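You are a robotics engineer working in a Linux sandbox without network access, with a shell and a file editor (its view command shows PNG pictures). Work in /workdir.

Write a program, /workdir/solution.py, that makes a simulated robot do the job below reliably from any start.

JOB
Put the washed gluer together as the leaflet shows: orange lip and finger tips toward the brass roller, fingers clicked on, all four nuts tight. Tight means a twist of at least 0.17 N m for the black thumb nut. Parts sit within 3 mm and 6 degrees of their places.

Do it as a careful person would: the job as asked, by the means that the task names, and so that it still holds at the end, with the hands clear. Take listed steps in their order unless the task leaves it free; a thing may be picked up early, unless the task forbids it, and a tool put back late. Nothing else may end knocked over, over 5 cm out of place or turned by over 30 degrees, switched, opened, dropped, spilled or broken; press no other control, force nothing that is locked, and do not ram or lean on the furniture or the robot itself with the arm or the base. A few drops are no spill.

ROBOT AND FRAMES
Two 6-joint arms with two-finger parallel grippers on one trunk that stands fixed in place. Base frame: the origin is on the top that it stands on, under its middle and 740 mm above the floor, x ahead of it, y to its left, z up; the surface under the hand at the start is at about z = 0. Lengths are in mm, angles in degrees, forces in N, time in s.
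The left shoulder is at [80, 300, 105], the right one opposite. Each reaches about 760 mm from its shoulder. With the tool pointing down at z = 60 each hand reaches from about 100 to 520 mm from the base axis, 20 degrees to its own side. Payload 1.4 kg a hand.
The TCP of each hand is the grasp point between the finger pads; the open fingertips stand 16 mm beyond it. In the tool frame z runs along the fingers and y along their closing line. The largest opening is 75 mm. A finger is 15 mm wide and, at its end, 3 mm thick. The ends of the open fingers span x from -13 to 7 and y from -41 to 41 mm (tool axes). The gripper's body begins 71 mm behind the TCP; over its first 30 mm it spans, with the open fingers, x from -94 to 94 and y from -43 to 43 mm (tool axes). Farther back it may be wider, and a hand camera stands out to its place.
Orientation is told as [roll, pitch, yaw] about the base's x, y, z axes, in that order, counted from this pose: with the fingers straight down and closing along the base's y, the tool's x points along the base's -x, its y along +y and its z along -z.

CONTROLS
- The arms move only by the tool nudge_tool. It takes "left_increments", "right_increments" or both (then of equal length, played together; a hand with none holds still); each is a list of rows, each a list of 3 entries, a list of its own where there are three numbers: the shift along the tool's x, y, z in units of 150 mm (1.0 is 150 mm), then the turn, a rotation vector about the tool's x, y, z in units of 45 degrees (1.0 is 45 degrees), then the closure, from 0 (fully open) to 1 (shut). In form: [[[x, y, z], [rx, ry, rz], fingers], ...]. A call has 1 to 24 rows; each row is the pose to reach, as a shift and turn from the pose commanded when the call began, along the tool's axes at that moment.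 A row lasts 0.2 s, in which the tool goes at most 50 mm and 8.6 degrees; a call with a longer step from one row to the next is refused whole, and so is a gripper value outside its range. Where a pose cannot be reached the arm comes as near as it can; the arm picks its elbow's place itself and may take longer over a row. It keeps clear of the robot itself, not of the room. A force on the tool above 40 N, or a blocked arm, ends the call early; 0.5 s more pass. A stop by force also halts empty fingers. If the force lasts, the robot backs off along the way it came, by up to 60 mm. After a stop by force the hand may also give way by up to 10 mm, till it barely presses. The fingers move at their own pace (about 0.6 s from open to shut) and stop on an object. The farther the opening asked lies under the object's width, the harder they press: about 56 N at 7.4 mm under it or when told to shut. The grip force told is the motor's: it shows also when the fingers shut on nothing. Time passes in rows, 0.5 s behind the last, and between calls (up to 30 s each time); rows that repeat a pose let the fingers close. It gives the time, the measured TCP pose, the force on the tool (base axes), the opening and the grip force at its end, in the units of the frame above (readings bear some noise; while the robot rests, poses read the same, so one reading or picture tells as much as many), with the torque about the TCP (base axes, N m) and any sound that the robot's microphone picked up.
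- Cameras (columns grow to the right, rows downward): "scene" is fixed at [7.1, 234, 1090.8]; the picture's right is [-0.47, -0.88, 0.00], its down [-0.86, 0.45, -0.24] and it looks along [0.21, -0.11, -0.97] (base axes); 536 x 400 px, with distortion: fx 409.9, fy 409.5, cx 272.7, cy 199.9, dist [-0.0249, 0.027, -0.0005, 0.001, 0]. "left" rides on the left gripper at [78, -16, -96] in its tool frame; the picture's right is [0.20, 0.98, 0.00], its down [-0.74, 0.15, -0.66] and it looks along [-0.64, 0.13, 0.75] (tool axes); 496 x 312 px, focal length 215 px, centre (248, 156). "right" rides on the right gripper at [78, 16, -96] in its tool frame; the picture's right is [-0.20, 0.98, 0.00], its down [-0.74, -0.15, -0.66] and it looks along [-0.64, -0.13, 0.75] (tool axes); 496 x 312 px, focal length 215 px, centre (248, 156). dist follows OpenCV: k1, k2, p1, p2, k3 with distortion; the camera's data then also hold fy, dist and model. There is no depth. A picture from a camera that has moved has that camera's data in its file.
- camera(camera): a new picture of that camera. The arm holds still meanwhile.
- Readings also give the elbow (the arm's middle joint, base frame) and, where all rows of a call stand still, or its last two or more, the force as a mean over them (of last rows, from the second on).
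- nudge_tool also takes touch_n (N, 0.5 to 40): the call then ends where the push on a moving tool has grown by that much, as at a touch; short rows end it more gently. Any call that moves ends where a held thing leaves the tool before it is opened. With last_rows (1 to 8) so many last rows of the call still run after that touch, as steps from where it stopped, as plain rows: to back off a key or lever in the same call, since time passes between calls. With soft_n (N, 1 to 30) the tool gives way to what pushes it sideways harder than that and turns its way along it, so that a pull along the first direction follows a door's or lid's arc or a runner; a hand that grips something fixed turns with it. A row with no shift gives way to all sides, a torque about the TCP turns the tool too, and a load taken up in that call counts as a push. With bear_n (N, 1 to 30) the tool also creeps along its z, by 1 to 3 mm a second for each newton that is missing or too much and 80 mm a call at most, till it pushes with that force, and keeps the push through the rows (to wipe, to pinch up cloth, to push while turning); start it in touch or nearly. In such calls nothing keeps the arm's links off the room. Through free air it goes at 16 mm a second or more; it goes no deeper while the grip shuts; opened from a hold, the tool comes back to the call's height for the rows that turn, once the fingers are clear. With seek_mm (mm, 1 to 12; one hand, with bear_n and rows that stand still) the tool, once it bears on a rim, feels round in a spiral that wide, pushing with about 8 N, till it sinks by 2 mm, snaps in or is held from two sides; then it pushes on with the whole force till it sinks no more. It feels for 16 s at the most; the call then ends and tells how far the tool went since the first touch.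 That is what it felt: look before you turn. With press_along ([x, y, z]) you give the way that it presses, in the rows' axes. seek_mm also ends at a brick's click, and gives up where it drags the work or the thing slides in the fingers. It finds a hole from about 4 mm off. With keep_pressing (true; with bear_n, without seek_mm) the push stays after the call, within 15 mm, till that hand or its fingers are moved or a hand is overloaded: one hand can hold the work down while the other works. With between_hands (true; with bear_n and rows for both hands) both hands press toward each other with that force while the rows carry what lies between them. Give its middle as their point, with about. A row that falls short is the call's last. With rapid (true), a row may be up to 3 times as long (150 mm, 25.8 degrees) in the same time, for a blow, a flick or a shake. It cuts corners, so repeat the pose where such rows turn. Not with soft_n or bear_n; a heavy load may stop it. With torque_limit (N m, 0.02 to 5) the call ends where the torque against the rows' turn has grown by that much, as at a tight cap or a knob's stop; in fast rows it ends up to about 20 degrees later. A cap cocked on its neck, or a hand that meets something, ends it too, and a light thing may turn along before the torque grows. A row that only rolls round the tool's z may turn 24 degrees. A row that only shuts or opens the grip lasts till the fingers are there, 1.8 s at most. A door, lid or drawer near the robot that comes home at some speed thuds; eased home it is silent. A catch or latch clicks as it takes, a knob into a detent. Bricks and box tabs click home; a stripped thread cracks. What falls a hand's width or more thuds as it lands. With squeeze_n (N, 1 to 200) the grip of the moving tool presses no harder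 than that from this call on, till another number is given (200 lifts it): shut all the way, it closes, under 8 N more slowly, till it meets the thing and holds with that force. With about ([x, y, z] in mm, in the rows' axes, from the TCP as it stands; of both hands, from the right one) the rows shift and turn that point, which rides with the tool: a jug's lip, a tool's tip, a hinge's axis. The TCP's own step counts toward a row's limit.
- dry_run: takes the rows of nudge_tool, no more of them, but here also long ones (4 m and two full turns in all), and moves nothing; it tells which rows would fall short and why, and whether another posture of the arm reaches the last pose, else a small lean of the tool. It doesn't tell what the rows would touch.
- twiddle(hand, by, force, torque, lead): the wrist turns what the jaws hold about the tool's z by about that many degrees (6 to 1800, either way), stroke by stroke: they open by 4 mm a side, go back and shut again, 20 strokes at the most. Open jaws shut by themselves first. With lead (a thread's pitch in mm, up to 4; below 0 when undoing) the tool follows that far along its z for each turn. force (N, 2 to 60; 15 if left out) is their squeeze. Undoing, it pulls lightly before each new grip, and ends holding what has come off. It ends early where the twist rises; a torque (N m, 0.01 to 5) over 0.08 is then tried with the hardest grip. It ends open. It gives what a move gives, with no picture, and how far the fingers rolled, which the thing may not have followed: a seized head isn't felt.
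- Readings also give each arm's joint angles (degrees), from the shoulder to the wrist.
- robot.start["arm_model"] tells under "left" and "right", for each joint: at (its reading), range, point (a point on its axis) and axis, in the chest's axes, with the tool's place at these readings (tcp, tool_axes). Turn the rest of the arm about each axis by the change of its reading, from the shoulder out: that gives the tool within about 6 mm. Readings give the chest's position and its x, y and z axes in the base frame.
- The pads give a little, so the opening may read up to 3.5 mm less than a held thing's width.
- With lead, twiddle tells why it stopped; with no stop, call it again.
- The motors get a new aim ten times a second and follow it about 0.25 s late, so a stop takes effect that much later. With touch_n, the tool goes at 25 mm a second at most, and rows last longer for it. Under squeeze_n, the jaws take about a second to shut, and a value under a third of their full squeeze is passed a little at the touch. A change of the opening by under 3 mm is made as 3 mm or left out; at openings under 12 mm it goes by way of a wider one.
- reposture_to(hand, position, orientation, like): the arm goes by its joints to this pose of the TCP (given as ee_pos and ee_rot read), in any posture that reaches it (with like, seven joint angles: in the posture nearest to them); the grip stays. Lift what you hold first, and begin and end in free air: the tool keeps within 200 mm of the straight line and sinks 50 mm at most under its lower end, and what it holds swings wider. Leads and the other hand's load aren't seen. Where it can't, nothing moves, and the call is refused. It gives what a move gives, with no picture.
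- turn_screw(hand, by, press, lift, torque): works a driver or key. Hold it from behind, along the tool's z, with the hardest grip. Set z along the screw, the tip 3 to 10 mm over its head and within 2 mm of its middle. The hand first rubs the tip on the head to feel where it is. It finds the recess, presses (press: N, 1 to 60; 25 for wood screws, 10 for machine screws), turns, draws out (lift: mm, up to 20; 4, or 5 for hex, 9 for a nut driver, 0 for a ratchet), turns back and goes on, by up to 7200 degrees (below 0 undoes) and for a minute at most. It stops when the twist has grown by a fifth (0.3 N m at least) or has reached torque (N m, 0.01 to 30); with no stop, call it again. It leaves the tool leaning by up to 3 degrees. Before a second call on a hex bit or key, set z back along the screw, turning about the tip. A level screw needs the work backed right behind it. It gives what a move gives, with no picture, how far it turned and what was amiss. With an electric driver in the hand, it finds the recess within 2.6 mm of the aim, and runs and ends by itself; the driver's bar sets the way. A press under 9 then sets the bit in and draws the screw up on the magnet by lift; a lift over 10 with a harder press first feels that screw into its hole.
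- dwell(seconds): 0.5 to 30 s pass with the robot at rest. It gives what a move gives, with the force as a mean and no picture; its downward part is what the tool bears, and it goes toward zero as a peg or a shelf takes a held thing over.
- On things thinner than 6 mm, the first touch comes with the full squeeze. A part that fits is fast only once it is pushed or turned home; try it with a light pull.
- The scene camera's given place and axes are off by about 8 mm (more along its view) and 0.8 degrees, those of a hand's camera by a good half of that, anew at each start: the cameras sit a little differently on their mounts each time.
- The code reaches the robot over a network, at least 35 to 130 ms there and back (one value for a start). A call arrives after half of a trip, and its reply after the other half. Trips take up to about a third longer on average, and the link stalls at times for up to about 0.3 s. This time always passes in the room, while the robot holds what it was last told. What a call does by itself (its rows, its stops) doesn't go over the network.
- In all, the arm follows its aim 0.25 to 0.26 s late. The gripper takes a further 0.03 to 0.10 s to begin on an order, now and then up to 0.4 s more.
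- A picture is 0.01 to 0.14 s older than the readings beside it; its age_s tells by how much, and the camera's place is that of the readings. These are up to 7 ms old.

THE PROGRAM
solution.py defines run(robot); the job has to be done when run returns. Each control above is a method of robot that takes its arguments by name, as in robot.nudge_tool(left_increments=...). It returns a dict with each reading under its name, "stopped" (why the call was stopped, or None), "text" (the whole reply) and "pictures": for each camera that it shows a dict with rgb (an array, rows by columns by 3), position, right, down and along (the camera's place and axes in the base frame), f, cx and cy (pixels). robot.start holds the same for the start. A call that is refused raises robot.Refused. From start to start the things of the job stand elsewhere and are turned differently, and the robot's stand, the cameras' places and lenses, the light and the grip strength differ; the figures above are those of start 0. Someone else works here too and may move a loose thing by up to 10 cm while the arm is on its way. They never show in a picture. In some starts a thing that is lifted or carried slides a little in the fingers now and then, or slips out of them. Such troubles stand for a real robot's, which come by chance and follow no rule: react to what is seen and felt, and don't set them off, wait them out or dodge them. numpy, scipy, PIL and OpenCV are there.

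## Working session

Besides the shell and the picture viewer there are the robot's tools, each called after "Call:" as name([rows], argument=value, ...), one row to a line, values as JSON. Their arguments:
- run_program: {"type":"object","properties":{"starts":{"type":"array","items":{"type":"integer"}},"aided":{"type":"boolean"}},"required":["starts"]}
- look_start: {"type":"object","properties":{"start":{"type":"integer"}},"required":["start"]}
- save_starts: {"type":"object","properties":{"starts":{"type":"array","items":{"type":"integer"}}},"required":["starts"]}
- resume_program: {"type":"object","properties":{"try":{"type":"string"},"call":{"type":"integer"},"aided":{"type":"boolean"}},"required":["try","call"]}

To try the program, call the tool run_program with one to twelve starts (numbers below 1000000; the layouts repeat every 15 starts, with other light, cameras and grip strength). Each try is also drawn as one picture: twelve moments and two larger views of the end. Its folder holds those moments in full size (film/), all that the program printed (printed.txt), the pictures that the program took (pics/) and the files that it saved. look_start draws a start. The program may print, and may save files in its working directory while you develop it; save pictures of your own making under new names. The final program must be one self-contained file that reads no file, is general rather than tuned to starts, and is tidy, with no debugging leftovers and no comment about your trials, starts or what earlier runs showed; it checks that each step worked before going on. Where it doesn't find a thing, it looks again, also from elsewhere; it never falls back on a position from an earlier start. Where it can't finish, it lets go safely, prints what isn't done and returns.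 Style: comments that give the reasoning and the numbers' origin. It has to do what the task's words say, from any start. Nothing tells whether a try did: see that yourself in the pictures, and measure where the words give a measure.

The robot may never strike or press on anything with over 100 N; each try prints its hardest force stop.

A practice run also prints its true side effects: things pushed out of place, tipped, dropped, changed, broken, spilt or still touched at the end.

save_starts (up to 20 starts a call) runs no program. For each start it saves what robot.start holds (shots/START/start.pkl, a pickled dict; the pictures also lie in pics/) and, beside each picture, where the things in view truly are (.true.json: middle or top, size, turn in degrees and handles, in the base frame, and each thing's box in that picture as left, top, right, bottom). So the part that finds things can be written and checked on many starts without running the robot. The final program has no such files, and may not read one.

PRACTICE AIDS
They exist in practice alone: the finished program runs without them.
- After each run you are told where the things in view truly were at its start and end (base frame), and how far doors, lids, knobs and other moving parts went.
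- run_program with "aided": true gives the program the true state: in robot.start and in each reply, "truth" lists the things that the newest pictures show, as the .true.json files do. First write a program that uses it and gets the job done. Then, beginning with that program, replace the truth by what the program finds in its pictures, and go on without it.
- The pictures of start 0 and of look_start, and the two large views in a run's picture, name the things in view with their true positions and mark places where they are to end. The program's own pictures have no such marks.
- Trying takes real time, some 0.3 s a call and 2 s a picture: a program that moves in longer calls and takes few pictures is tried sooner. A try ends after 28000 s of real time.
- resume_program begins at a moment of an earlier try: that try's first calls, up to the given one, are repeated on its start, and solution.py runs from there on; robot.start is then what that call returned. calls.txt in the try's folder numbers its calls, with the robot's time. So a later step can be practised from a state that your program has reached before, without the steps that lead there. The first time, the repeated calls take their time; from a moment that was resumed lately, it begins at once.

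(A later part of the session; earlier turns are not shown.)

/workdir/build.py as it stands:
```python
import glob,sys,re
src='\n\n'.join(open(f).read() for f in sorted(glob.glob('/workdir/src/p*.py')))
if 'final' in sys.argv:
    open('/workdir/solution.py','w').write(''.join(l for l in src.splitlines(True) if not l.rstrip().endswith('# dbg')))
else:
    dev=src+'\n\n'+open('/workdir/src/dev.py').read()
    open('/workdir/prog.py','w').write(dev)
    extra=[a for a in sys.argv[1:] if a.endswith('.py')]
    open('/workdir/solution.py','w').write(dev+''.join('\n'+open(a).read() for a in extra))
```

```bash
cd /workdir; cat src/p4_parts.py
```

```text
# ---------------------------------------------------------------------------------------------
# The parts, and how they are found
# ---------------------------------------------------------------------------------------------

# Ranges of (redder, bluer, brighter) against the table, wide enough for highlights and shade.
BARE = (-0.07, -0.08, -1.2), (0.07, 0.08, 0.6)
STEEL = (0.08, 0.03, -0.6), (0.3, 0.24, 3)
BLACK = (0.07, 0.0, -4), (0.3, 0.3, -0.25)
NYLON = (0.08, -0.09, -0.6), (0.28, 0.11, 3)
BRASS = (0.08, -3, -2), (0.55, -0.22, 3)
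BRONZE = (0.2, -3, -2), (0.7, -0.25, 3)
RED = (0.55, -0.25, -3), (3, 0.3, 3)
ORANGE = (0.5, -0.8, -3), (0.9, -0.25, 3)
PAPER = (0.08, -3, -4), (3, 3, 3)


def painted(colour, limits):
    return cv2.inRange(colour.astype(np.float32), *limits) / np.float32(255)


# Where the fingertips may take a part (a list of x, y, z), whether they close along "x" or "y", and its width there.
Hold = namedtuple("Hold", "tips across width")


class Kind:
    """A kind of part.

    seats: its places (x, y, z) in the frame's axes
    entry: the height over its seat at which it enters its guides
    hold: how it is held as a rule
    spare: another hold, which only serves to get it out of a cramped spot
    weight: roughly, measured by the arm's sag under it
    period: the turn about the vertical after which it looks and fits the same (0 if it is round)
    rests: the heights at which its origin may lie before it is picked up
    coloured: picks the solids that have the colour, if not all have it
    ledge: for what goes in tipped, the height over its seat at which its low side is in and its high side still out
    tip: the roll and pitch with which it goes in, which lower one side by 5 mm
    aside: how far along x it keeps off its seat on the way down, to clear the caps or the pillars
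    proud: how high over its seat it stays when it has only been dropped in
    least: the likeness from which a find is believed
    """

    def __init__(self, name, shape, colour, seats, entry, hold, weight=0.0, period=180, rests=(0,),
                 coloured=slice(None), ledge=None, tip=(3.5, 0), aside=0.0, proud=0.0, least=0.55, spare=None):
        self.name, self.shape, self.colour, self.entry, self.weight = name, shape, colour, entry, weight
        self.seats, self.count = [shift(*seat) for seat in seats], len(seats)
        self.hold, self.spare = hold, spare
        self.period, self.rests = period, rests
        self.ledge, self.tip, self.aside, self.proud, self.least = ledge, tip, aside, proud, least
        self.floor = -shape.corners[:, 2].min()  # its origin's height on the bare table
        self.patch = Shape(3.0)
        for corners in shape.corners_by_solid[coloured]:
            self.patch.solid(corners)
        self.patch.done()
        self.upright, self.toppled, self.tumble = self, [], None

    @property
    def unsure(self):
        """By how much a rough look leaves its turn open: altogether, if it is small."""
        return self.period / 2 if self.shape.radius < 35 else 8

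    def turns(self):
        return [turn(yaw=yaw) for yaw in range(0, 360, self.period or 45)]

    def may_topple(self, lie, hold, tumble):
        """Adds a side on which it may lie after a fall.

        lie: the roll and pitch that put it there
        hold: as above, in level axes under the middle of its first solid
        tumble: the roll and pitch that take it well past its tipping point, one side nearer to upright
        """
        side = self.shape.grounded(turn(*lie) @ shift(*-self.shape.corners_by_solid[0].mean(0)))
        kind = copy(self)
        kind.shape, kind.patch, kind.period = self.shape.turned(side), self.patch.turned(side), 360
        kind.hold, kind.spare = hold, None
        kind.tumble = kind.shape.grounded(turn(*tumble))
        kind.label = f'{lie}'  # dbg
        self.toppled.append(kind)

    def sides(self):
        return [self.upright] + self.upright.toppled

    def flat(self):
        """The ways in which it may lie flat over a spot on the table; each is a list of poses."""
        return [[shift(z=z)] for z in {*self.rests, self.floor}]

    def propped(self):
        """The same for leaning on something: a finger with its tip, a long part with one side up to 24 mm higher."""
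        if self.upright is FINGER and self.shape.half[0] > 15:
            return [[self.shape.grounded(turn(pitch=pitch)) for pitch in (10, 20, 30, 40)]]
        if self.shape.radius < 35:
            return []
        rises = np.arange(-24, 25, 6)
        rolls, pitches = (np.degrees(np.arctan(rises / max(40, 2 * self.shape.half[k]))) for k in (1, 0))
        pitches = [0] if self.floor else pitches  # a roller looks the same at any pitch
        return [[raised(self.shape.grounded(turn(roll, pitch)), z)
                 for roll in rolls for pitch in pitches for z in (0, 7, 14) if roll or pitch]]


def on_cheeks(z):
    return [(0, a * CHEEK_Y, z) for a in SIGNS]


PAN = Kind("glue pan", pan_shape(), STEEL, [(0, 0, BASE_TOP)], 7,
           Hold([(a * 37, y, 15) for a in SIGNS for y in (-19, 19)], "x", 2), 1.6, ledge=6.2, tip=(2.2, 4.2))
BRASS_ROLLER = Kind("brass roller", roller_shape(20, 7), BRASS, [(0, 0, SILL + 20)], 15,
                    Hold([(0, 0, -12)], "x", 40), 5.0, rests=(25,), coloured=slice(1), ledge=11.2)
BLACK_ROLLER = Kind("black roller", roller_shape(14, 6), BLACK, [(0, 0, SILL + 54.4)], 13,
                    Hold([(0, 0, -10)], "x", 28), 2.0, rests=(25,), coloured=slice(1), ledge=7.0)
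WIPER = Kind("wiper bar", bar_shape(True), ORANGE, [(-NOTCH_X, 0, NOTCH_FLOOR - 3)], 22,
             Hold([(0, y, 9) for y in (0, -25, 25)], "x", 15.8), 1.2, period=360, coloured=slice(3, 4), ledge=16.9,
             aside=0.9, spare=Hold([(0, y, 9) for y in (-50, 50)], "x", 15.8))
PEG_BAR = Kind("peg bar", bar_shape(False), STEEL, [(NOTCH_X, 0, NOTCH_FLOOR - 3)], 17,
               Hold([(0, y, 3) for y in (0, -20, 20, -35, 35, -55, 55)], "x", 15.8), 1.5, ledge=16.9)
PLATE = Kind("feed plate", plate_shape(), STEEL, [(PILLAR_X, 0, PILLAR_TOP)], 10,
             Hold([(0, y, z) for y in (0, -45, 45) for z in (-1, -7)], "x", 56), 1.5, rests=(0, 10),
             aside=-5.0, least=0.65)
# The strip is only looked for, never moved. The rollers' cradles look rather like it, and like the plate.
STRIP = Kind("strip", strip_shape(), NYLON, [(0, 0, 0)], 0, None, least=0.75)
CAP = Kind("red cap", cap_shape(), RED, on_cheeks(POST_TOP), 22.5, Hold([(x, 0, 1.5) for x in (0, -25, 25)], "y", 17.8))
BRONZE_BEARING = Kind("bronze bearing", bearing_shape(15, 30), BRONZE, on_cheeks(SILL), 64,
                      Hold([(0, 0, 12)], "y", 19), 1.0, spare=Hold([(0, 0, 12)], "x", 38))
NYLON_BEARING = Kind("nylon bearing", bearing_shape(19.4, 32), NYLON, on_cheeks(SILL + 30), 34,
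                     Hold([(0, 0, 12)], "y", 19), spare=Hold([(0, 0, 12)], "x", 38))
FINGER = Kind("brass finger", finger_shape(), BRASS, [(NOTCH_X, a * PEG_PITCH, NOTCH_FLOOR + 13) for a in (-1, 0, 1)],
              6.5, Hold([(0, 0, 3)], "y", 13.8), period=360, spare=Hold([(0, 0, 7.2)], "x", 17.8))
NUT = Kind("thumb nut", nut_shape(), BLACK, [(b * STUD_X, a * CHEEK_Y, POST_TOP + 10) for a in SIGNS for b in SIGNS],
           12.5, Hold([(0, 0, 2)], "y", 24.4), period=0, proud=6.0)
# The large ones first: the small ones are not looked for on top of them.
KINDS = PAN, BRASS_ROLLER, BLACK_ROLLER, WIPER, PLATE, PEG_BAR, STRIP, CAP, BRONZE_BEARING, NYLON_BEARING, FINGER, NUT

# The hand can lean by 36 degrees either way about the fingers' closing line, or by 55 degrees sideways,
# before it meets the table. The parts tip over at 55 degrees at most, the long ones at 45.
for roll in (90, -90, 180):
    FINGER.may_topple((roll, 0), Hold([(0, 0, 3.5)], "y", 13.8), (0, 72))
FINGER.may_topple((0, 90), Hold([(0, 0, 5.5)], "y", 13.8), (0, -72))
for bearing in (BRONZE_BEARING, NYLON_BEARING):
    bearing.may_topple((90, 0), Hold([(0, 0, 3)], "x", 38), (-72, 0))
    bearing.may_topple((0, 90), Hold([(0, 0, 14)], "y", 19), (0, -72))
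    bearing.may_topple((180, 0), Hold([(0, 0, 14)], "y", 19), (0, 72))
NUT.may_topple((90, 0), Hold([(0, 0, 6)], "x", 24.4), (-72, 0))
CAP.may_topple((90, 0), Hold([(0, 0, 8)], "y", 9.5), (-50, 0))
WIPER.may_topple((0, -90), Hold([(0, 0, 8)], "x", 15.8), (0, 55))
WIPER.may_topple((180, 0), Hold([(0, 0, 11)], "x", 15.8), (0, -55))
PEG_BAR.may_topple((0, 90), Hold([(0, y, 8) for y in (-20, 20)], "x", 15.8), (0, -55))


class Part:
    def __init__(self, kind, pose):
        self.kind = kind
        self.pose = pose  # None while it is held
        self.first_pose = self.taken_from = pose
        self.in_hand = self.grasped = None  # its pose in the tool's axes while it is held, and before any wobble
        self.width = None  # where it is held
        self.fallen = False  # whether it has gone missing once, so that it may lie on any side
        self.refused = set()  # grips that have led to trouble
        self.seat = None  # its seat in the frame's axes, while it stands in that seat's guides
        self.fitted = False  # whether it is to stay there
        self.tight = False

    @property
    def shape(self):
        return self.kind.shape


class Overhead:
    """The table from straight above, put together from pictures; rows go along x, columns along y."""
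    CELL, CORNER, SIZE = 2.0, np.array([40.0, -540.0]), (570, 310)

    def __init__(self, views, height):
        to_table = np.array([[0, self.CELL, self.CORNER[0]], [self.CELL, 0, self.CORNER[1]], [0, 0, height], [0, 0, 1]])
        total, weights = 0, np.full(self.SIZE[::-1], 1e-12)
        for view in views:
            lens = np.array([[view.focal, 0, view.centre[0]], [0, view.focal, view.centre[1]], [0, 0, 1]])
            warp = lens @ inv(view.camera)[:3] @ to_table
            pixels = np.mgrid[:view.size[0], :view.size[1]].T.reshape(-1, 2)
            rays = view.on_plane(pixels, height) - view.camera[:3, 3]
            # The steepest view of a spot rules, since it shows the least of the things' sides.
            weight = (np.maximum(-rays[:, 2], 0) / norm(rays, axis=1)).reshape(view.size[::-1]) ** 12
            weight = (weight * ~view.hand_mask() * (weight > 1e-5)).astype(np.float32)
            flat = cv2.warpPerspective(np.dstack([view.colour, weight]).astype(np.float32), warp, self.SIZE,
                                       flags=cv2.INTER_LINEAR | cv2.WARP_INVERSE_MAP)
            total, weights = total + flat[..., :3] * flat[..., 3:], weights + flat[..., 3]
        self.colour, self.seen = total / weights[..., None], weights > 1e-6
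        self.bare = painted(self.colour, BARE) * self.seen

    def footprint(self, bodies, grow=0.0, corner=CORNER, size=SIZE):
        mask = np.zeros(size[::-1], np.uint8)
        for shape, pose in bodies:
            for corners in shape.corners_by_solid:
                cells = (moved(pose, corners)[:, :2] - corner)[:, ::-1] / self.CELL
                cv2.fillConvexPoly(mask, cv2.convexHull((16 * cells).round().astype(np.int32)), 1, shift=4)
        return cv2.dilate(mask, cv2.getStructuringElement(cv2.MORPH_ELLIPSE, (2 * round(grow / self.CELL) + 1,) * 2))

    def cover(self, values, mask):
        """The mean of the values under a mask, for every place of its middle."""
        return cv2.filter2D(np.float32(values), -1, np.float32(mask / mask.sum()), borderType=cv2.BORDER_CONSTANT)

    def stencil(self, shape, yaw, grow=0.0):
        half = int((norm(shape.corners[:, :2], axis=1).max() + 30) / self.CELL)
        return self.footprint([(shape, turn(yaw=yaw))], grow, -half * self.CELL, (2 * half + 1,) * 2)

    def peaks(self, scores, yaws, apart, count):
        """The best poses of a stack of score maps, one for each yaw, that lie `apart` from each other."""
        best, poses = np.max(scores, axis=0), []
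        for _ in range(count):
            row, column = np.unravel_index(best.argmax(), best.shape)
            if best[row, column] <= 0:
                break
            yaw = yaws[np.argmax([score[row, column] for score in scores])]
            poses.append(shift(*self.CORNER + self.CELL * np.array([row, column])) @ turn(yaw=yaw))
            cv2.circle(best, (int(column), int(row)), int(apart / self.CELL), 0, -1)
        return poses

    def candidates(self, kind, taken):
        """Poses at which the kind's outline is filled with its colour and has none of it round it."""
        paint = painted(self.colour, kind.colour) * self.seen * (1 - self.footprint(taken))
        yaws, scores = range(0, kind.period or 1, 6 if kind.shape.radius > 60 else 15), []
        for yaw in yaws:
            ring = self.stencil(kind.shape, yaw, 14) - self.stencil(kind.shape, yaw, 4)
            inside = self.cover(paint, self.stencil(kind.patch, yaw))
            scores.append((inside - 0.25) * (1.2 + self.cover(self.bare - paint, ring)))
        return self.peaks(scores, yaws, 20, kind.count + 3)

    def leaflet(self, frame):
        """The pose of the leaflet's board: a straight edge of its width with bare table before it."""
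        margin, yaws, scores = Shape(8.0), np.arange(-24, 25, 1.5), []
        margin.box((0, 12), (-212, 212), (0, 1))
        margin.done()
        paper = painted(self.colour, PAPER) * self.seen
        for yaw in yaws:
            inside = self.stencil(margin, yaw)
            corner = -(len(inside) // 2) * self.CELL
            before = self.footprint([(margin, turn(yaw=yaw) @ shift(x=-14))], 0, corner, inside.shape)
            scores.append(self.cover(paper, inside) - self.cover(paper, before) - 0.5)
        behind = self.CORNER[0] + self.CELL * np.arange(self.SIZE[1]) > frame[0, 3] + 60
        return self.peaks(np.array(scores) * behind[:, None], yaws, 20, 1)


def clear_views(views, shape, pose, others):
    """The views that show most of a shape, the clearest first."""
    merits = []
    for view in views:
        points = moved(inv(view.camera) @ pose, shape.skin[::1 + len(shape.skin) // 40])
        share = view.unblocked(points, others).mean()
        merits.append((share > 0.4) * share ** 2 / norm(points.mean(0)))
    return [views[k] for k in np.argsort(merits)[::-1] if merits[k] > 0]


def likeness(view, kind, fit, others=()):
    """How well a fit explains the picture, from 0 to 1: by its edges and by its colour."""
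    mask = view.silhouette([(kind.patch, fit.pose)]) & ~view.hand_mask() & ~view.silhouette(others)
    paint = painted(view.colour, kind.colour)[mask]
    return fit.share * (min(1.0, 0.3 + paint.mean()) if len(paint) else 1.0)


def lying(view, kind, guesses, reach, spread, others=()):
    """The best fit of a loose part within `reach` mm and `spread` degrees of one of the guesses."""
    step = min(10.0, np.degrees(3 / kind.shape.radius))
    yaws = np.arange(-(spread // step), spread // step + 1) * step if kind.period else [0]
    poses, fits = [swivelled(guess, yaw) for guess in guesses for yaw in yaws], []
    for pose in view.sweep(kind.shape, poses, grid(reach, 1.5), count=4):
        sigma = sigmas((4, 4, 0.5), (0.2, 0.2, 6)) if is_flat(pose) else sigmas((4, 4, 3), (4, 4, 6))
        fits.append(view.fit(kind.shape, pose, sigma, others=others, reaches=(3, 2, 2, 1.5, 1.5)))
        # Free to tilt, a wrong fit scores higher.
        fits[-1].likeness = likeness(view, kind, fits[-1]) - 0.05 * (not is_flat(pose))
    return max(fits, key=lambda fit: fit.likeness)


def is_flat(pose):
    return tilt_of(pose) < 1.5


def search(kind, views, taken, screens, lies):
    """Where the views show parts of a kind, outside the `taken` bodies, as (likeness, part).

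    lies: lists of poses over a spot on the table, of which each list gets a try of its own
    """
    found, overhead = [], Overhead(views, kind.rests[0] + kind.shape.centre[2])
    for guess in overhead.candidates(kind, taken):
        clear = clear_views(views, kind.shape, raised(guess, kind.rests[0]), screens)[:3]
        for poses in lies:
            for first in clear[:2]:
                fit = lying(first, kind, [guess @ pose for pose in poses], 12, kind.unsure, screens)
                # A look-alike may fit from one side, but not from all.
                fits = [fit] + [lying(view, kind, [fit.pose], 3, 0, screens) for view in clear if view is not first]
                # The kit's parts lie on the table; look-alikes of other kits stand in their trays.
                own, grown = (overhead.footprint([(kind.shape, fit.pose)], grow) for grow in (0, 24))
                alone = min(1.0, 0.7 + overhead.bare[(grown > own) & overhead.seen].mean())
                found.append((alone * np.mean([each.likeness for each in fits]), Part(kind, fit.pose)))
    return found
```

```bash
cd /workdir; cat src/p1_shapes.py
```

```text
# ---------------------------------------------------------------------------------------------
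# Shapes
# ---------------------------------------------------------------------------------------------

class Shape:
    """A union of convex solids, with sample points on its edges and faces."""

    def __init__(self, step):
        self.step = step  # spacing of the edge samples
        self.solids = []  # (planes, centre, radius)
        self.corners_by_solid = []
        self.rods = []  # cylinders, whose side edges depend on the viewpoint
        self.edges = []  # rows of point, tangent, flag for edges that count even on a flat face
        self.faces = []  # rows of point, normal

    def line(self, a, b, always=True):
        a, b = np.array(a, float), np.array(b, float)
        length = norm(b - a)
        if length > 1.5:
            n = max(1, round(length / self.step))
            for share in (np.arange(n) + 0.5) / n:
                self.edges.append(np.r_[a + share * (b - a), (b - a) / length, always])

    def ring(self, centre, radius, axis=2):
        u, v = np.eye(3)[(axis + 1) % 3], np.eye(3)[(axis + 2) % 3]
        for t in np.linspace(0, 2 * np.pi, max(12, int(2 * np.pi * radius / self.step)), endpoint=False):
            c, s = np.cos(t), np.sin(t)
            self.edges.append(np.r_[centre + radius * (c * u + s * v), c * v - s * u, 1])

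    def solid(self, corners, edges=True):
        corners = np.array(corners, float)
        self.corners_by_solid.append(corners)
        hull = ConvexHull(corners)
        planes = hull.equations
        centre = corners.mean(0)
        distinct = np.unique(planes.round(4), axis=0, return_index=True)[1]
        self.solids.append((planes[distinct], centre, norm(corners - centre, axis=1).max()))
        spread = np.random.default_rng(0)
        for i, triangle in enumerate(hull.simplices):
            a, b, c = corners[triangle]
            count = int(norm(np.cross(b - a, c - a)) / (4 * self.step ** 2) + spread.random())
            for weights in spread.dirichlet([1.5] * 3, count):
                self.faces.append(np.r_[weights @ corners[triangle], planes[i, :3]])
            for j in hull.neighbors[i]:
                if edges and j > i and planes[i, :3] @ planes[j, :3] < 0.95:
                    self.line(*corners[np.intersect1d(triangle, hull.simplices[j])], always=False)

    def box(self, xs, ys, zs, edges=True):
        self.solid([(x, y, z) for x in xs for y in ys for z in zs], edges)

    def prism(self, outline_xz, ys):
        self.solid([(x, y, z) for x, z in outline_xz for y in ys])

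    def rod(self, start, end, radius, rings=(True, True)):
        start, end = np.array(start, float), np.array(end, float)
        axis = int(np.argmax(abs(end - start)))
        t = np.arange(16) * np.pi / 8
        rim = radius * np.roll(np.c_[0 * t, np.cos(t), np.sin(t)], axis, axis=1)
        self.solid(np.vstack([start + rim, end + rim]), edges=False)
        self.rods.append((start, end, radius))
        for centre, drawn in zip((start, end), rings):
            if drawn:
                self.ring(centre, radius, axis)

    def done(self, keep=None):
        """Drops the seams between the solids, and the edge points that `keep` rejects."""
        edges, faces = np.array(self.edges).reshape(-1, 7), np.array(self.faces)
        self.corners = np.vstack(self.corners_by_solid)
        self.centre = (self.corners.min(0) + self.corners.max(0)) / 2
        self.half = self.corners.max(0) - self.centre
        self.radius = norm(self.corners - self.centre, axis=1).max()
        self.faces = faces[self.distance(faces[:, :3] + 0.1 * faces[:, 3:]) > 0]
        self.skin = np.vstack([edges[:, :3], self.faces[:, :3]])
        # Around a seam, half of a small circle lies inside the material.
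        u = np.cross(edges[:, 3:6], [0.31, 0.57, 0.76])
        u /= norm(u, axis=1, keepdims=True)
        v = np.cross(edges[:, 3:6], u)
        inside = sum(self.distance(edges[:, :3] + 0.2 * (u * np.cos(t) + v * np.sin(t))) < 0
                     for t in (np.arange(24) + 0.37) * np.pi / 12)
        real = ((abs(inside - 12) > 1) | (edges[:, 6] > 0)) & (inside < 23)
        self.all_edges, self.keep = edges[real], keep
        self.edges = edges[real & (keep(*edges[:, :3].T) if keep else True), :6]
        return self

    def turned(self, T):
        """The same shape, described in other axes."""
        s = Shape(self.step)
        for corners in self.corners_by_solid:
            s.solid(moved(T, corners), edges=False)
        s.rods = [(moved(T, start), moved(T, end), radius) for start, end, radius in self.rods]
        s.edges = np.c_[moved(T, self.all_edges[:, :3]), self.all_edges[:, 3:6] @ T[:3, :3].T, self.all_edges[:, 6]]
        return s.done(self.keep)

    def grounded(self, T):
        """The pose T, raised or lowered till the shape's lowest corner is on the table."""
        return raised(T, -moved(T, self.corners)[:, 2].min())

    def distance(self, points, far=10.0):
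        """A lower bound of the points' distance from the shape, negative inside, at most `far`."""
        result = np.full(len(points), far)
        close = np.flatnonzero((abs(points - self.centre) < self.half + far).all(1))
        for planes, centre, radius in self.solids if len(close) else ():
            near = close[((points[close] - centre) ** 2).sum(1) < (radius + far) ** 2]
            if len(near):
                result[near] = np.minimum(result[near], (points[near] @ planes[:, :3].T + planes[:, 3]).max(1))
        return result

    def hides(self, eye, points, grow=-0.08):
        """Which points the shape, thickened by `grow`, hides from the eye."""
        rays = points - eye
        units = rays / norm(rays, axis=1, keepdims=True)
        hidden = np.zeros(len(points), bool)
        for planes, centre, radius in self.solids:
            to_centre = centre - eye
            near = to_centre @ to_centre - (units @ to_centre) ** 2 < (radius + 2 * abs(grow)) ** 2
            near &= ~hidden
            if near.any():
                rate = rays[near] @ planes[:, :3].T + 1e-12
                t = -(planes[:, :3] @ eye + planes[:, 3] - grow) / rate
                hidden[near] = np.where(rate < 0, t, 0).max(1) < np.where(rate > 0, t, 1).min(1).clip(max=1)
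        return hidden

    def outline(self, eye):
        """The edge samples (point, tangent) that can be seen from the eye."""
        rows = [self.edges]
        for start, end, radius in self.rods:
            length = norm(end - start)
            axis = (end - start) / length
            out = eye - start - (eye - start) @ axis * axis
            if norm(out) > 1.05 * radius:
                n = max(1, int(length / self.step))
                line = start + np.outer((np.arange(n) + 0.5) / n, end - start)
                c, out = radius / norm(out), out / norm(out)
                for side in (1, -1):
                    offset = radius * (c * out + side * np.sqrt(1 - c * c) * np.cross(axis, out))
                    rows.append(np.c_[line + offset, np.tile(axis, (n, 1))])
        rows = np.vstack(rows)
        return rows[~self.hides(eye, rows[:, :3])]


# The measures below were taken from close pictures of the kit. Every part has its origin at the
# middle of its underside (the rollers on their axis), and the frame's axes once it is in place:
# y along the rollers, x from the wiper bar toward the peg bar.
BASE_TOP, SILL, NOTCH_FLOOR, PILLAR_TOP, POST_TOP, STUD_TOP = 14.1, 25.8, 43.8, 62.9, 89.8, 109.9
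CHEEK_Y, STUD_X, NOTCH_X, PILLAR_X, PILLAR_Y, PEG_PITCH = 90.0, 28.0, 50.0, -66.0, 72.0, 43.5
SIGNS = (1, -1)


def frame_shape():
    s = Shape(3.0)
    s.box((-99, 74), (-113.8, 113.8), (0, BASE_TOP))
    for a in SIGNS:
        ys = (a * 85, a * 94.9)
        s.box((-67.9, 67.9), ys, (BASE_TOP, SILL))
        s.box((-29.8, 29.8), (a * 74.8, a * 78.6), (BASE_TOP, 17.7))  # ribs round the pan
        s.rod((PILLAR_X, a * PILLAR_Y, BASE_TOP), (PILLAR_X, a * PILLAR_Y, PILLAR_TOP), 7)
        s.rod((PILLAR_X, a * PILLAR_Y, PILLAR_TOP), (PILLAR_X, a * PILLAR_Y, 70), 2.8, (True, False))
        for b in SIGNS:
            s.box((b * 38.6, b * 42.4), (a * 40, a * 70), (BASE_TOP, 17.7))
            s.box((b * 37.9, b * 67.9), ys, (SILL, NOTCH_FLOOR))
            for outline in ([(15.1, SILL), (37.9, SILL), (37.9, POST_TOP), (17.5, POST_TOP), (15.1, 85.8)],
                            [(37.9, NOTCH_FLOOR), (44.6, NOTCH_FLOOR), (44.6, 54.4), (42.7, 57.7), (37.9, 57.7)],
                            [(67.9, NOTCH_FLOOR), (55.4, NOTCH_FLOOR), (55.4, 54.4), (57.3, 57.7), (67.9, 57.7)]):
                s.prism([(b * x, z) for x, z in outline], ys)
            s.rod((b * STUD_X, a * CHEEK_Y, POST_TOP), (b * STUD_X, a * CHEEK_Y, STUD_TOP), 2.85)
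    return s.done(lambda x, y, z: z > 1)  # the foot's edge drowns in its shadow


def bearing_shape(floor, height):
    s = Shape(1.5)
    s.box((-14.7, 14.7), (-9.5, 9.5), (0, floor))
    for a in SIGNS:
        s.prism([(a * 5.4, floor), (a * 14.7, floor), (a * 14.7, height), (a * 7.5, height),
                 (a * 5.4, height - 3.2)], (-9.5, 9.5))
        for b in SIGNS:
            s.box((a * 14.7, a * 19), (b * 5.4, b * 9.5), (0, height))
    return s.done()


def finger_shape():
    s = Shape(1.2)
    s.box((-8.9, 8.9), (-6.9, 6.9), (0, 13.7))
    s.prism([(-8.9, 0.5), (-8.9, 6.4), (-34, 3.2), (-34, 1.5)], (-3, 3))
    for z in (0, 13.7):
        s.ring((0, 0, z), 3.15)
    return s.done(lambda x, y, z: (x > -9) | (z > 2.5))


def bar_shape(with_lip):
    s = Shape(2.0)
    s.box((-7.7, 7.7), (-84.2, 84.2), (0, 16))
    for a in SIGNS:
        s.box((-4.9, 4.9), (a * 84.2, a * 98), (3, 13))
    if with_lip:
        s.prism([(7.7, 4.2), (7.7, 8.2), (29.4, 5.4), (29.4, 4.2)], (-63.7, 63.7))
    else:
        for y in (-PEG_PITCH, 0, PEG_PITCH):
            s.rod((0, y, 16), (0, y, 22), 2.35)
    # The steel's sides mirror what lies round them, so only the upper edges show.
    return s.done(lambda x, y, z: (z > 12.9) | ((x > 8) & (z > 5)))


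def cap_shape():
    s = Shape(1.5)
    s.box((-39, 39), (-8.9, 8.9), (0, 9.5))
    for a in SIGNS:
        s.ring((a * STUD_X, 0, 9.5), 3.45)
    return s.done()


def nut_shape():
    s = Shape(1.2)
    s.rod((0, 0, 0), (0, 0, 12.8), 12.2)
    for z in (0, 12.8):
        s.ring((0, 0, z), 3.0)
    return s.done()


def plate_shape():
    s = Shape(2.0)
    s.box((-27.7, 27.7), (-81.8, 81.8), (0, 3.6))
    for a in SIGNS:
        s.box((-27.7, 27.7), (a * 61.3, a * 64.3), (3.6, 14))
        s.ring((0, a * PILLAR_Y, 3.6), 3.35)
    return s.done(lambda x, y, z: z > 3.5)


def strip_shape():
    """The cream strip that serves the feed plate as a rest."""
    s = Shape(2.0)
    s.box((-14, 14), (-55, 55), (0, 10))
    return s.done(lambda x, y, z: z > 1)


def pan_shape():
    s = Shape(2.5)
    s.box((-38, 38), (-74, 74), (0, 2), edges=False)
    for a in SIGNS:
        s.box((a * 36, a * 38), (-74, 74), (0, 24), edges=False)
        s.box((-38, 38), (a * 72, a * 74), (0, 24), edges=False)
        for inset in (-0.1, 2.1):  # the rim's two edges, short of the round corners
            s.line((a * (38 - inset), -67, 24.1), (a * (38 - inset), 67, 24.1))
            s.line((-31, a * (74 - inset), 24.1), (31, a * (74 - inset), 24.1))
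    return s.done()


def roller_shape(radius, shoulder):
    s = Shape(2.0)
    s.rod((0, -65.8, 0), (0, 65.8, 0), radius)
    for a in SIGNS:
        s.rod((0, a * 65.8, 0), (0, a * 80, 0), shoulder)
        s.rod((0, a * 80, 0), (0, a * 100, 0), 5)
    return s.done()


def cradle_shape():
    """The two forks in which a roller lies at the start, in the roller's axes."""
    s = Shape(3.0)
    for a in SIGNS:
        s.box((-16, 16), (a * 69, a * 80), (-25, 5))
    return s.done()


def leaflet_shape():
    """The leaflet's board, which leans back by 30 degrees from the middle of its foot."""
    s = Shape(12.0)
    s.prism([(0, 0), (190, 0), (165, 286)], (-214, 214))
    return s.done()


def jaw_shape():
    """One gripper finger in the tool's axes, with y counted from its pad."""
    s = Shape(1.5)
    sections = [[(x0, y0, z), (7, y0, z), (7, y1, z), (x0, y1, z)] for z, x0, y0, y1 in (
        (16, -3.8, 0, 2.5), (6, -13.6, 0.1, 4.6), (-8, -26.7, 0.85, 6.9), (-25, -42, 1.9, 13.6),
        (-45, -60, 3.1, 22.2), (-62, -85, 4, 29))]
    for lower, upper in zip(sections, sections[1:]):
        s.solid(lower + upper, edges=False)
        for a, b in zip(lower, upper):
            s.line(a, b)
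    for a, b in zip(sections[0], np.roll(sections[0], 1, axis=0)):
        s.line(a, b)
    return s.done(lambda x, y, z: z > -45)


def palm_shape():
    """The racks and rails behind the fingers."""
    s = Shape(4.0)
    s.box((-94, 8), (-60, 60), (-100, -61))
    return s.done()


def wrist_shape():
    """The camera on its stalk and the wrist's motors, generously."""
    s = Shape(6.0)
    s.box((8, 95), (-32, 32), (-120, -78))
    s.box((-85, 8), (-40, 40), (-230, -100))
    return s.done()


def post_shape(radius, height):
    s = Shape(6.0)
    s.rod((0, 0, 0), (0, 0, height), radius)
    return s.done()


FRAME, JAW, PALM, WRIST = frame_shape(), jaw_shape(), palm_shape(), wrist_shape()


def jaw_poses(opening):
    return [shift(y=opening / 2), shift(y=-opening / 2) @ np.diag([1.0, -1, 1, 1])]


def hand_bodies(tool, opening):
    return [(JAW, tool @ jaw) for jaw in jaw_poses(opening)] + [(PALM, tool), (WRIST, tool)]


def clearance(bodies, obstacles, far=10.0):
    """The least distance between two lists of (shape, pose), at most `far`."""
    least = far
    for a, pose_a in bodies:
        back = inv(pose_a)
        for b, pose_b in obstacles:
            b_in_a = back @ pose_b
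            # Most pairs are settled by their bounding boxes.
            if (abs(moved(b_in_a, b.centre) - a.centre) < a.half + abs(b_in_a[:3, :3]) @ b.half + far).all():
                least = min(least, a.distance(moved(b_in_a, b.skin), far).min(),
                            b.distance(moved(inv(b_in_a), a.skin), far).min())
    return least


def lowest(bodies):
    return min(moved(pose, shape.corners)[:, 2].min() for shape, pose in bodies)
```

```bash
cd /workdir; grep -l -i "crack" runs/02[6-9]*/replies.txt runs/030*/replies.txt 2>/dev/null | head; grep -c -i "thud" runs/030*/replies.txt; python3 build.py final; python3 lint.py; cp solution.py final_v8.py; rm -rf src_v8; cp -r src src_v8; grep -n "dbg\|note(\|DEV\|open(\|import" solution.py | head -20; awk 'length>120' solution.py | wc -l; wc -l solution.py
```

```text
runs/030_start63/replies.txt:0
runs/030_start64/replies.txt:0
runs/030_start65/replies.txt:0
runs/030_start85/replies.txt:0
runs/030_start89/replies.txt:0
runs/030_start91/replies.txt:0
undefined []
unused defs ['run', '__init__']
unused attrs set()
unused globals []
unbound footprint ['CORNER', 'SIZE']
10:from collections import namedtuple
11:from contextlib import suppress
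12:from copy import copy
14:import cv2
15:import numpy as np
16:from scipy.optimize import least_squares
17:from scipy.spatial import ConvexHull
18:from scipy.spatial.transform import Rotation
0
2328 solution.py
```

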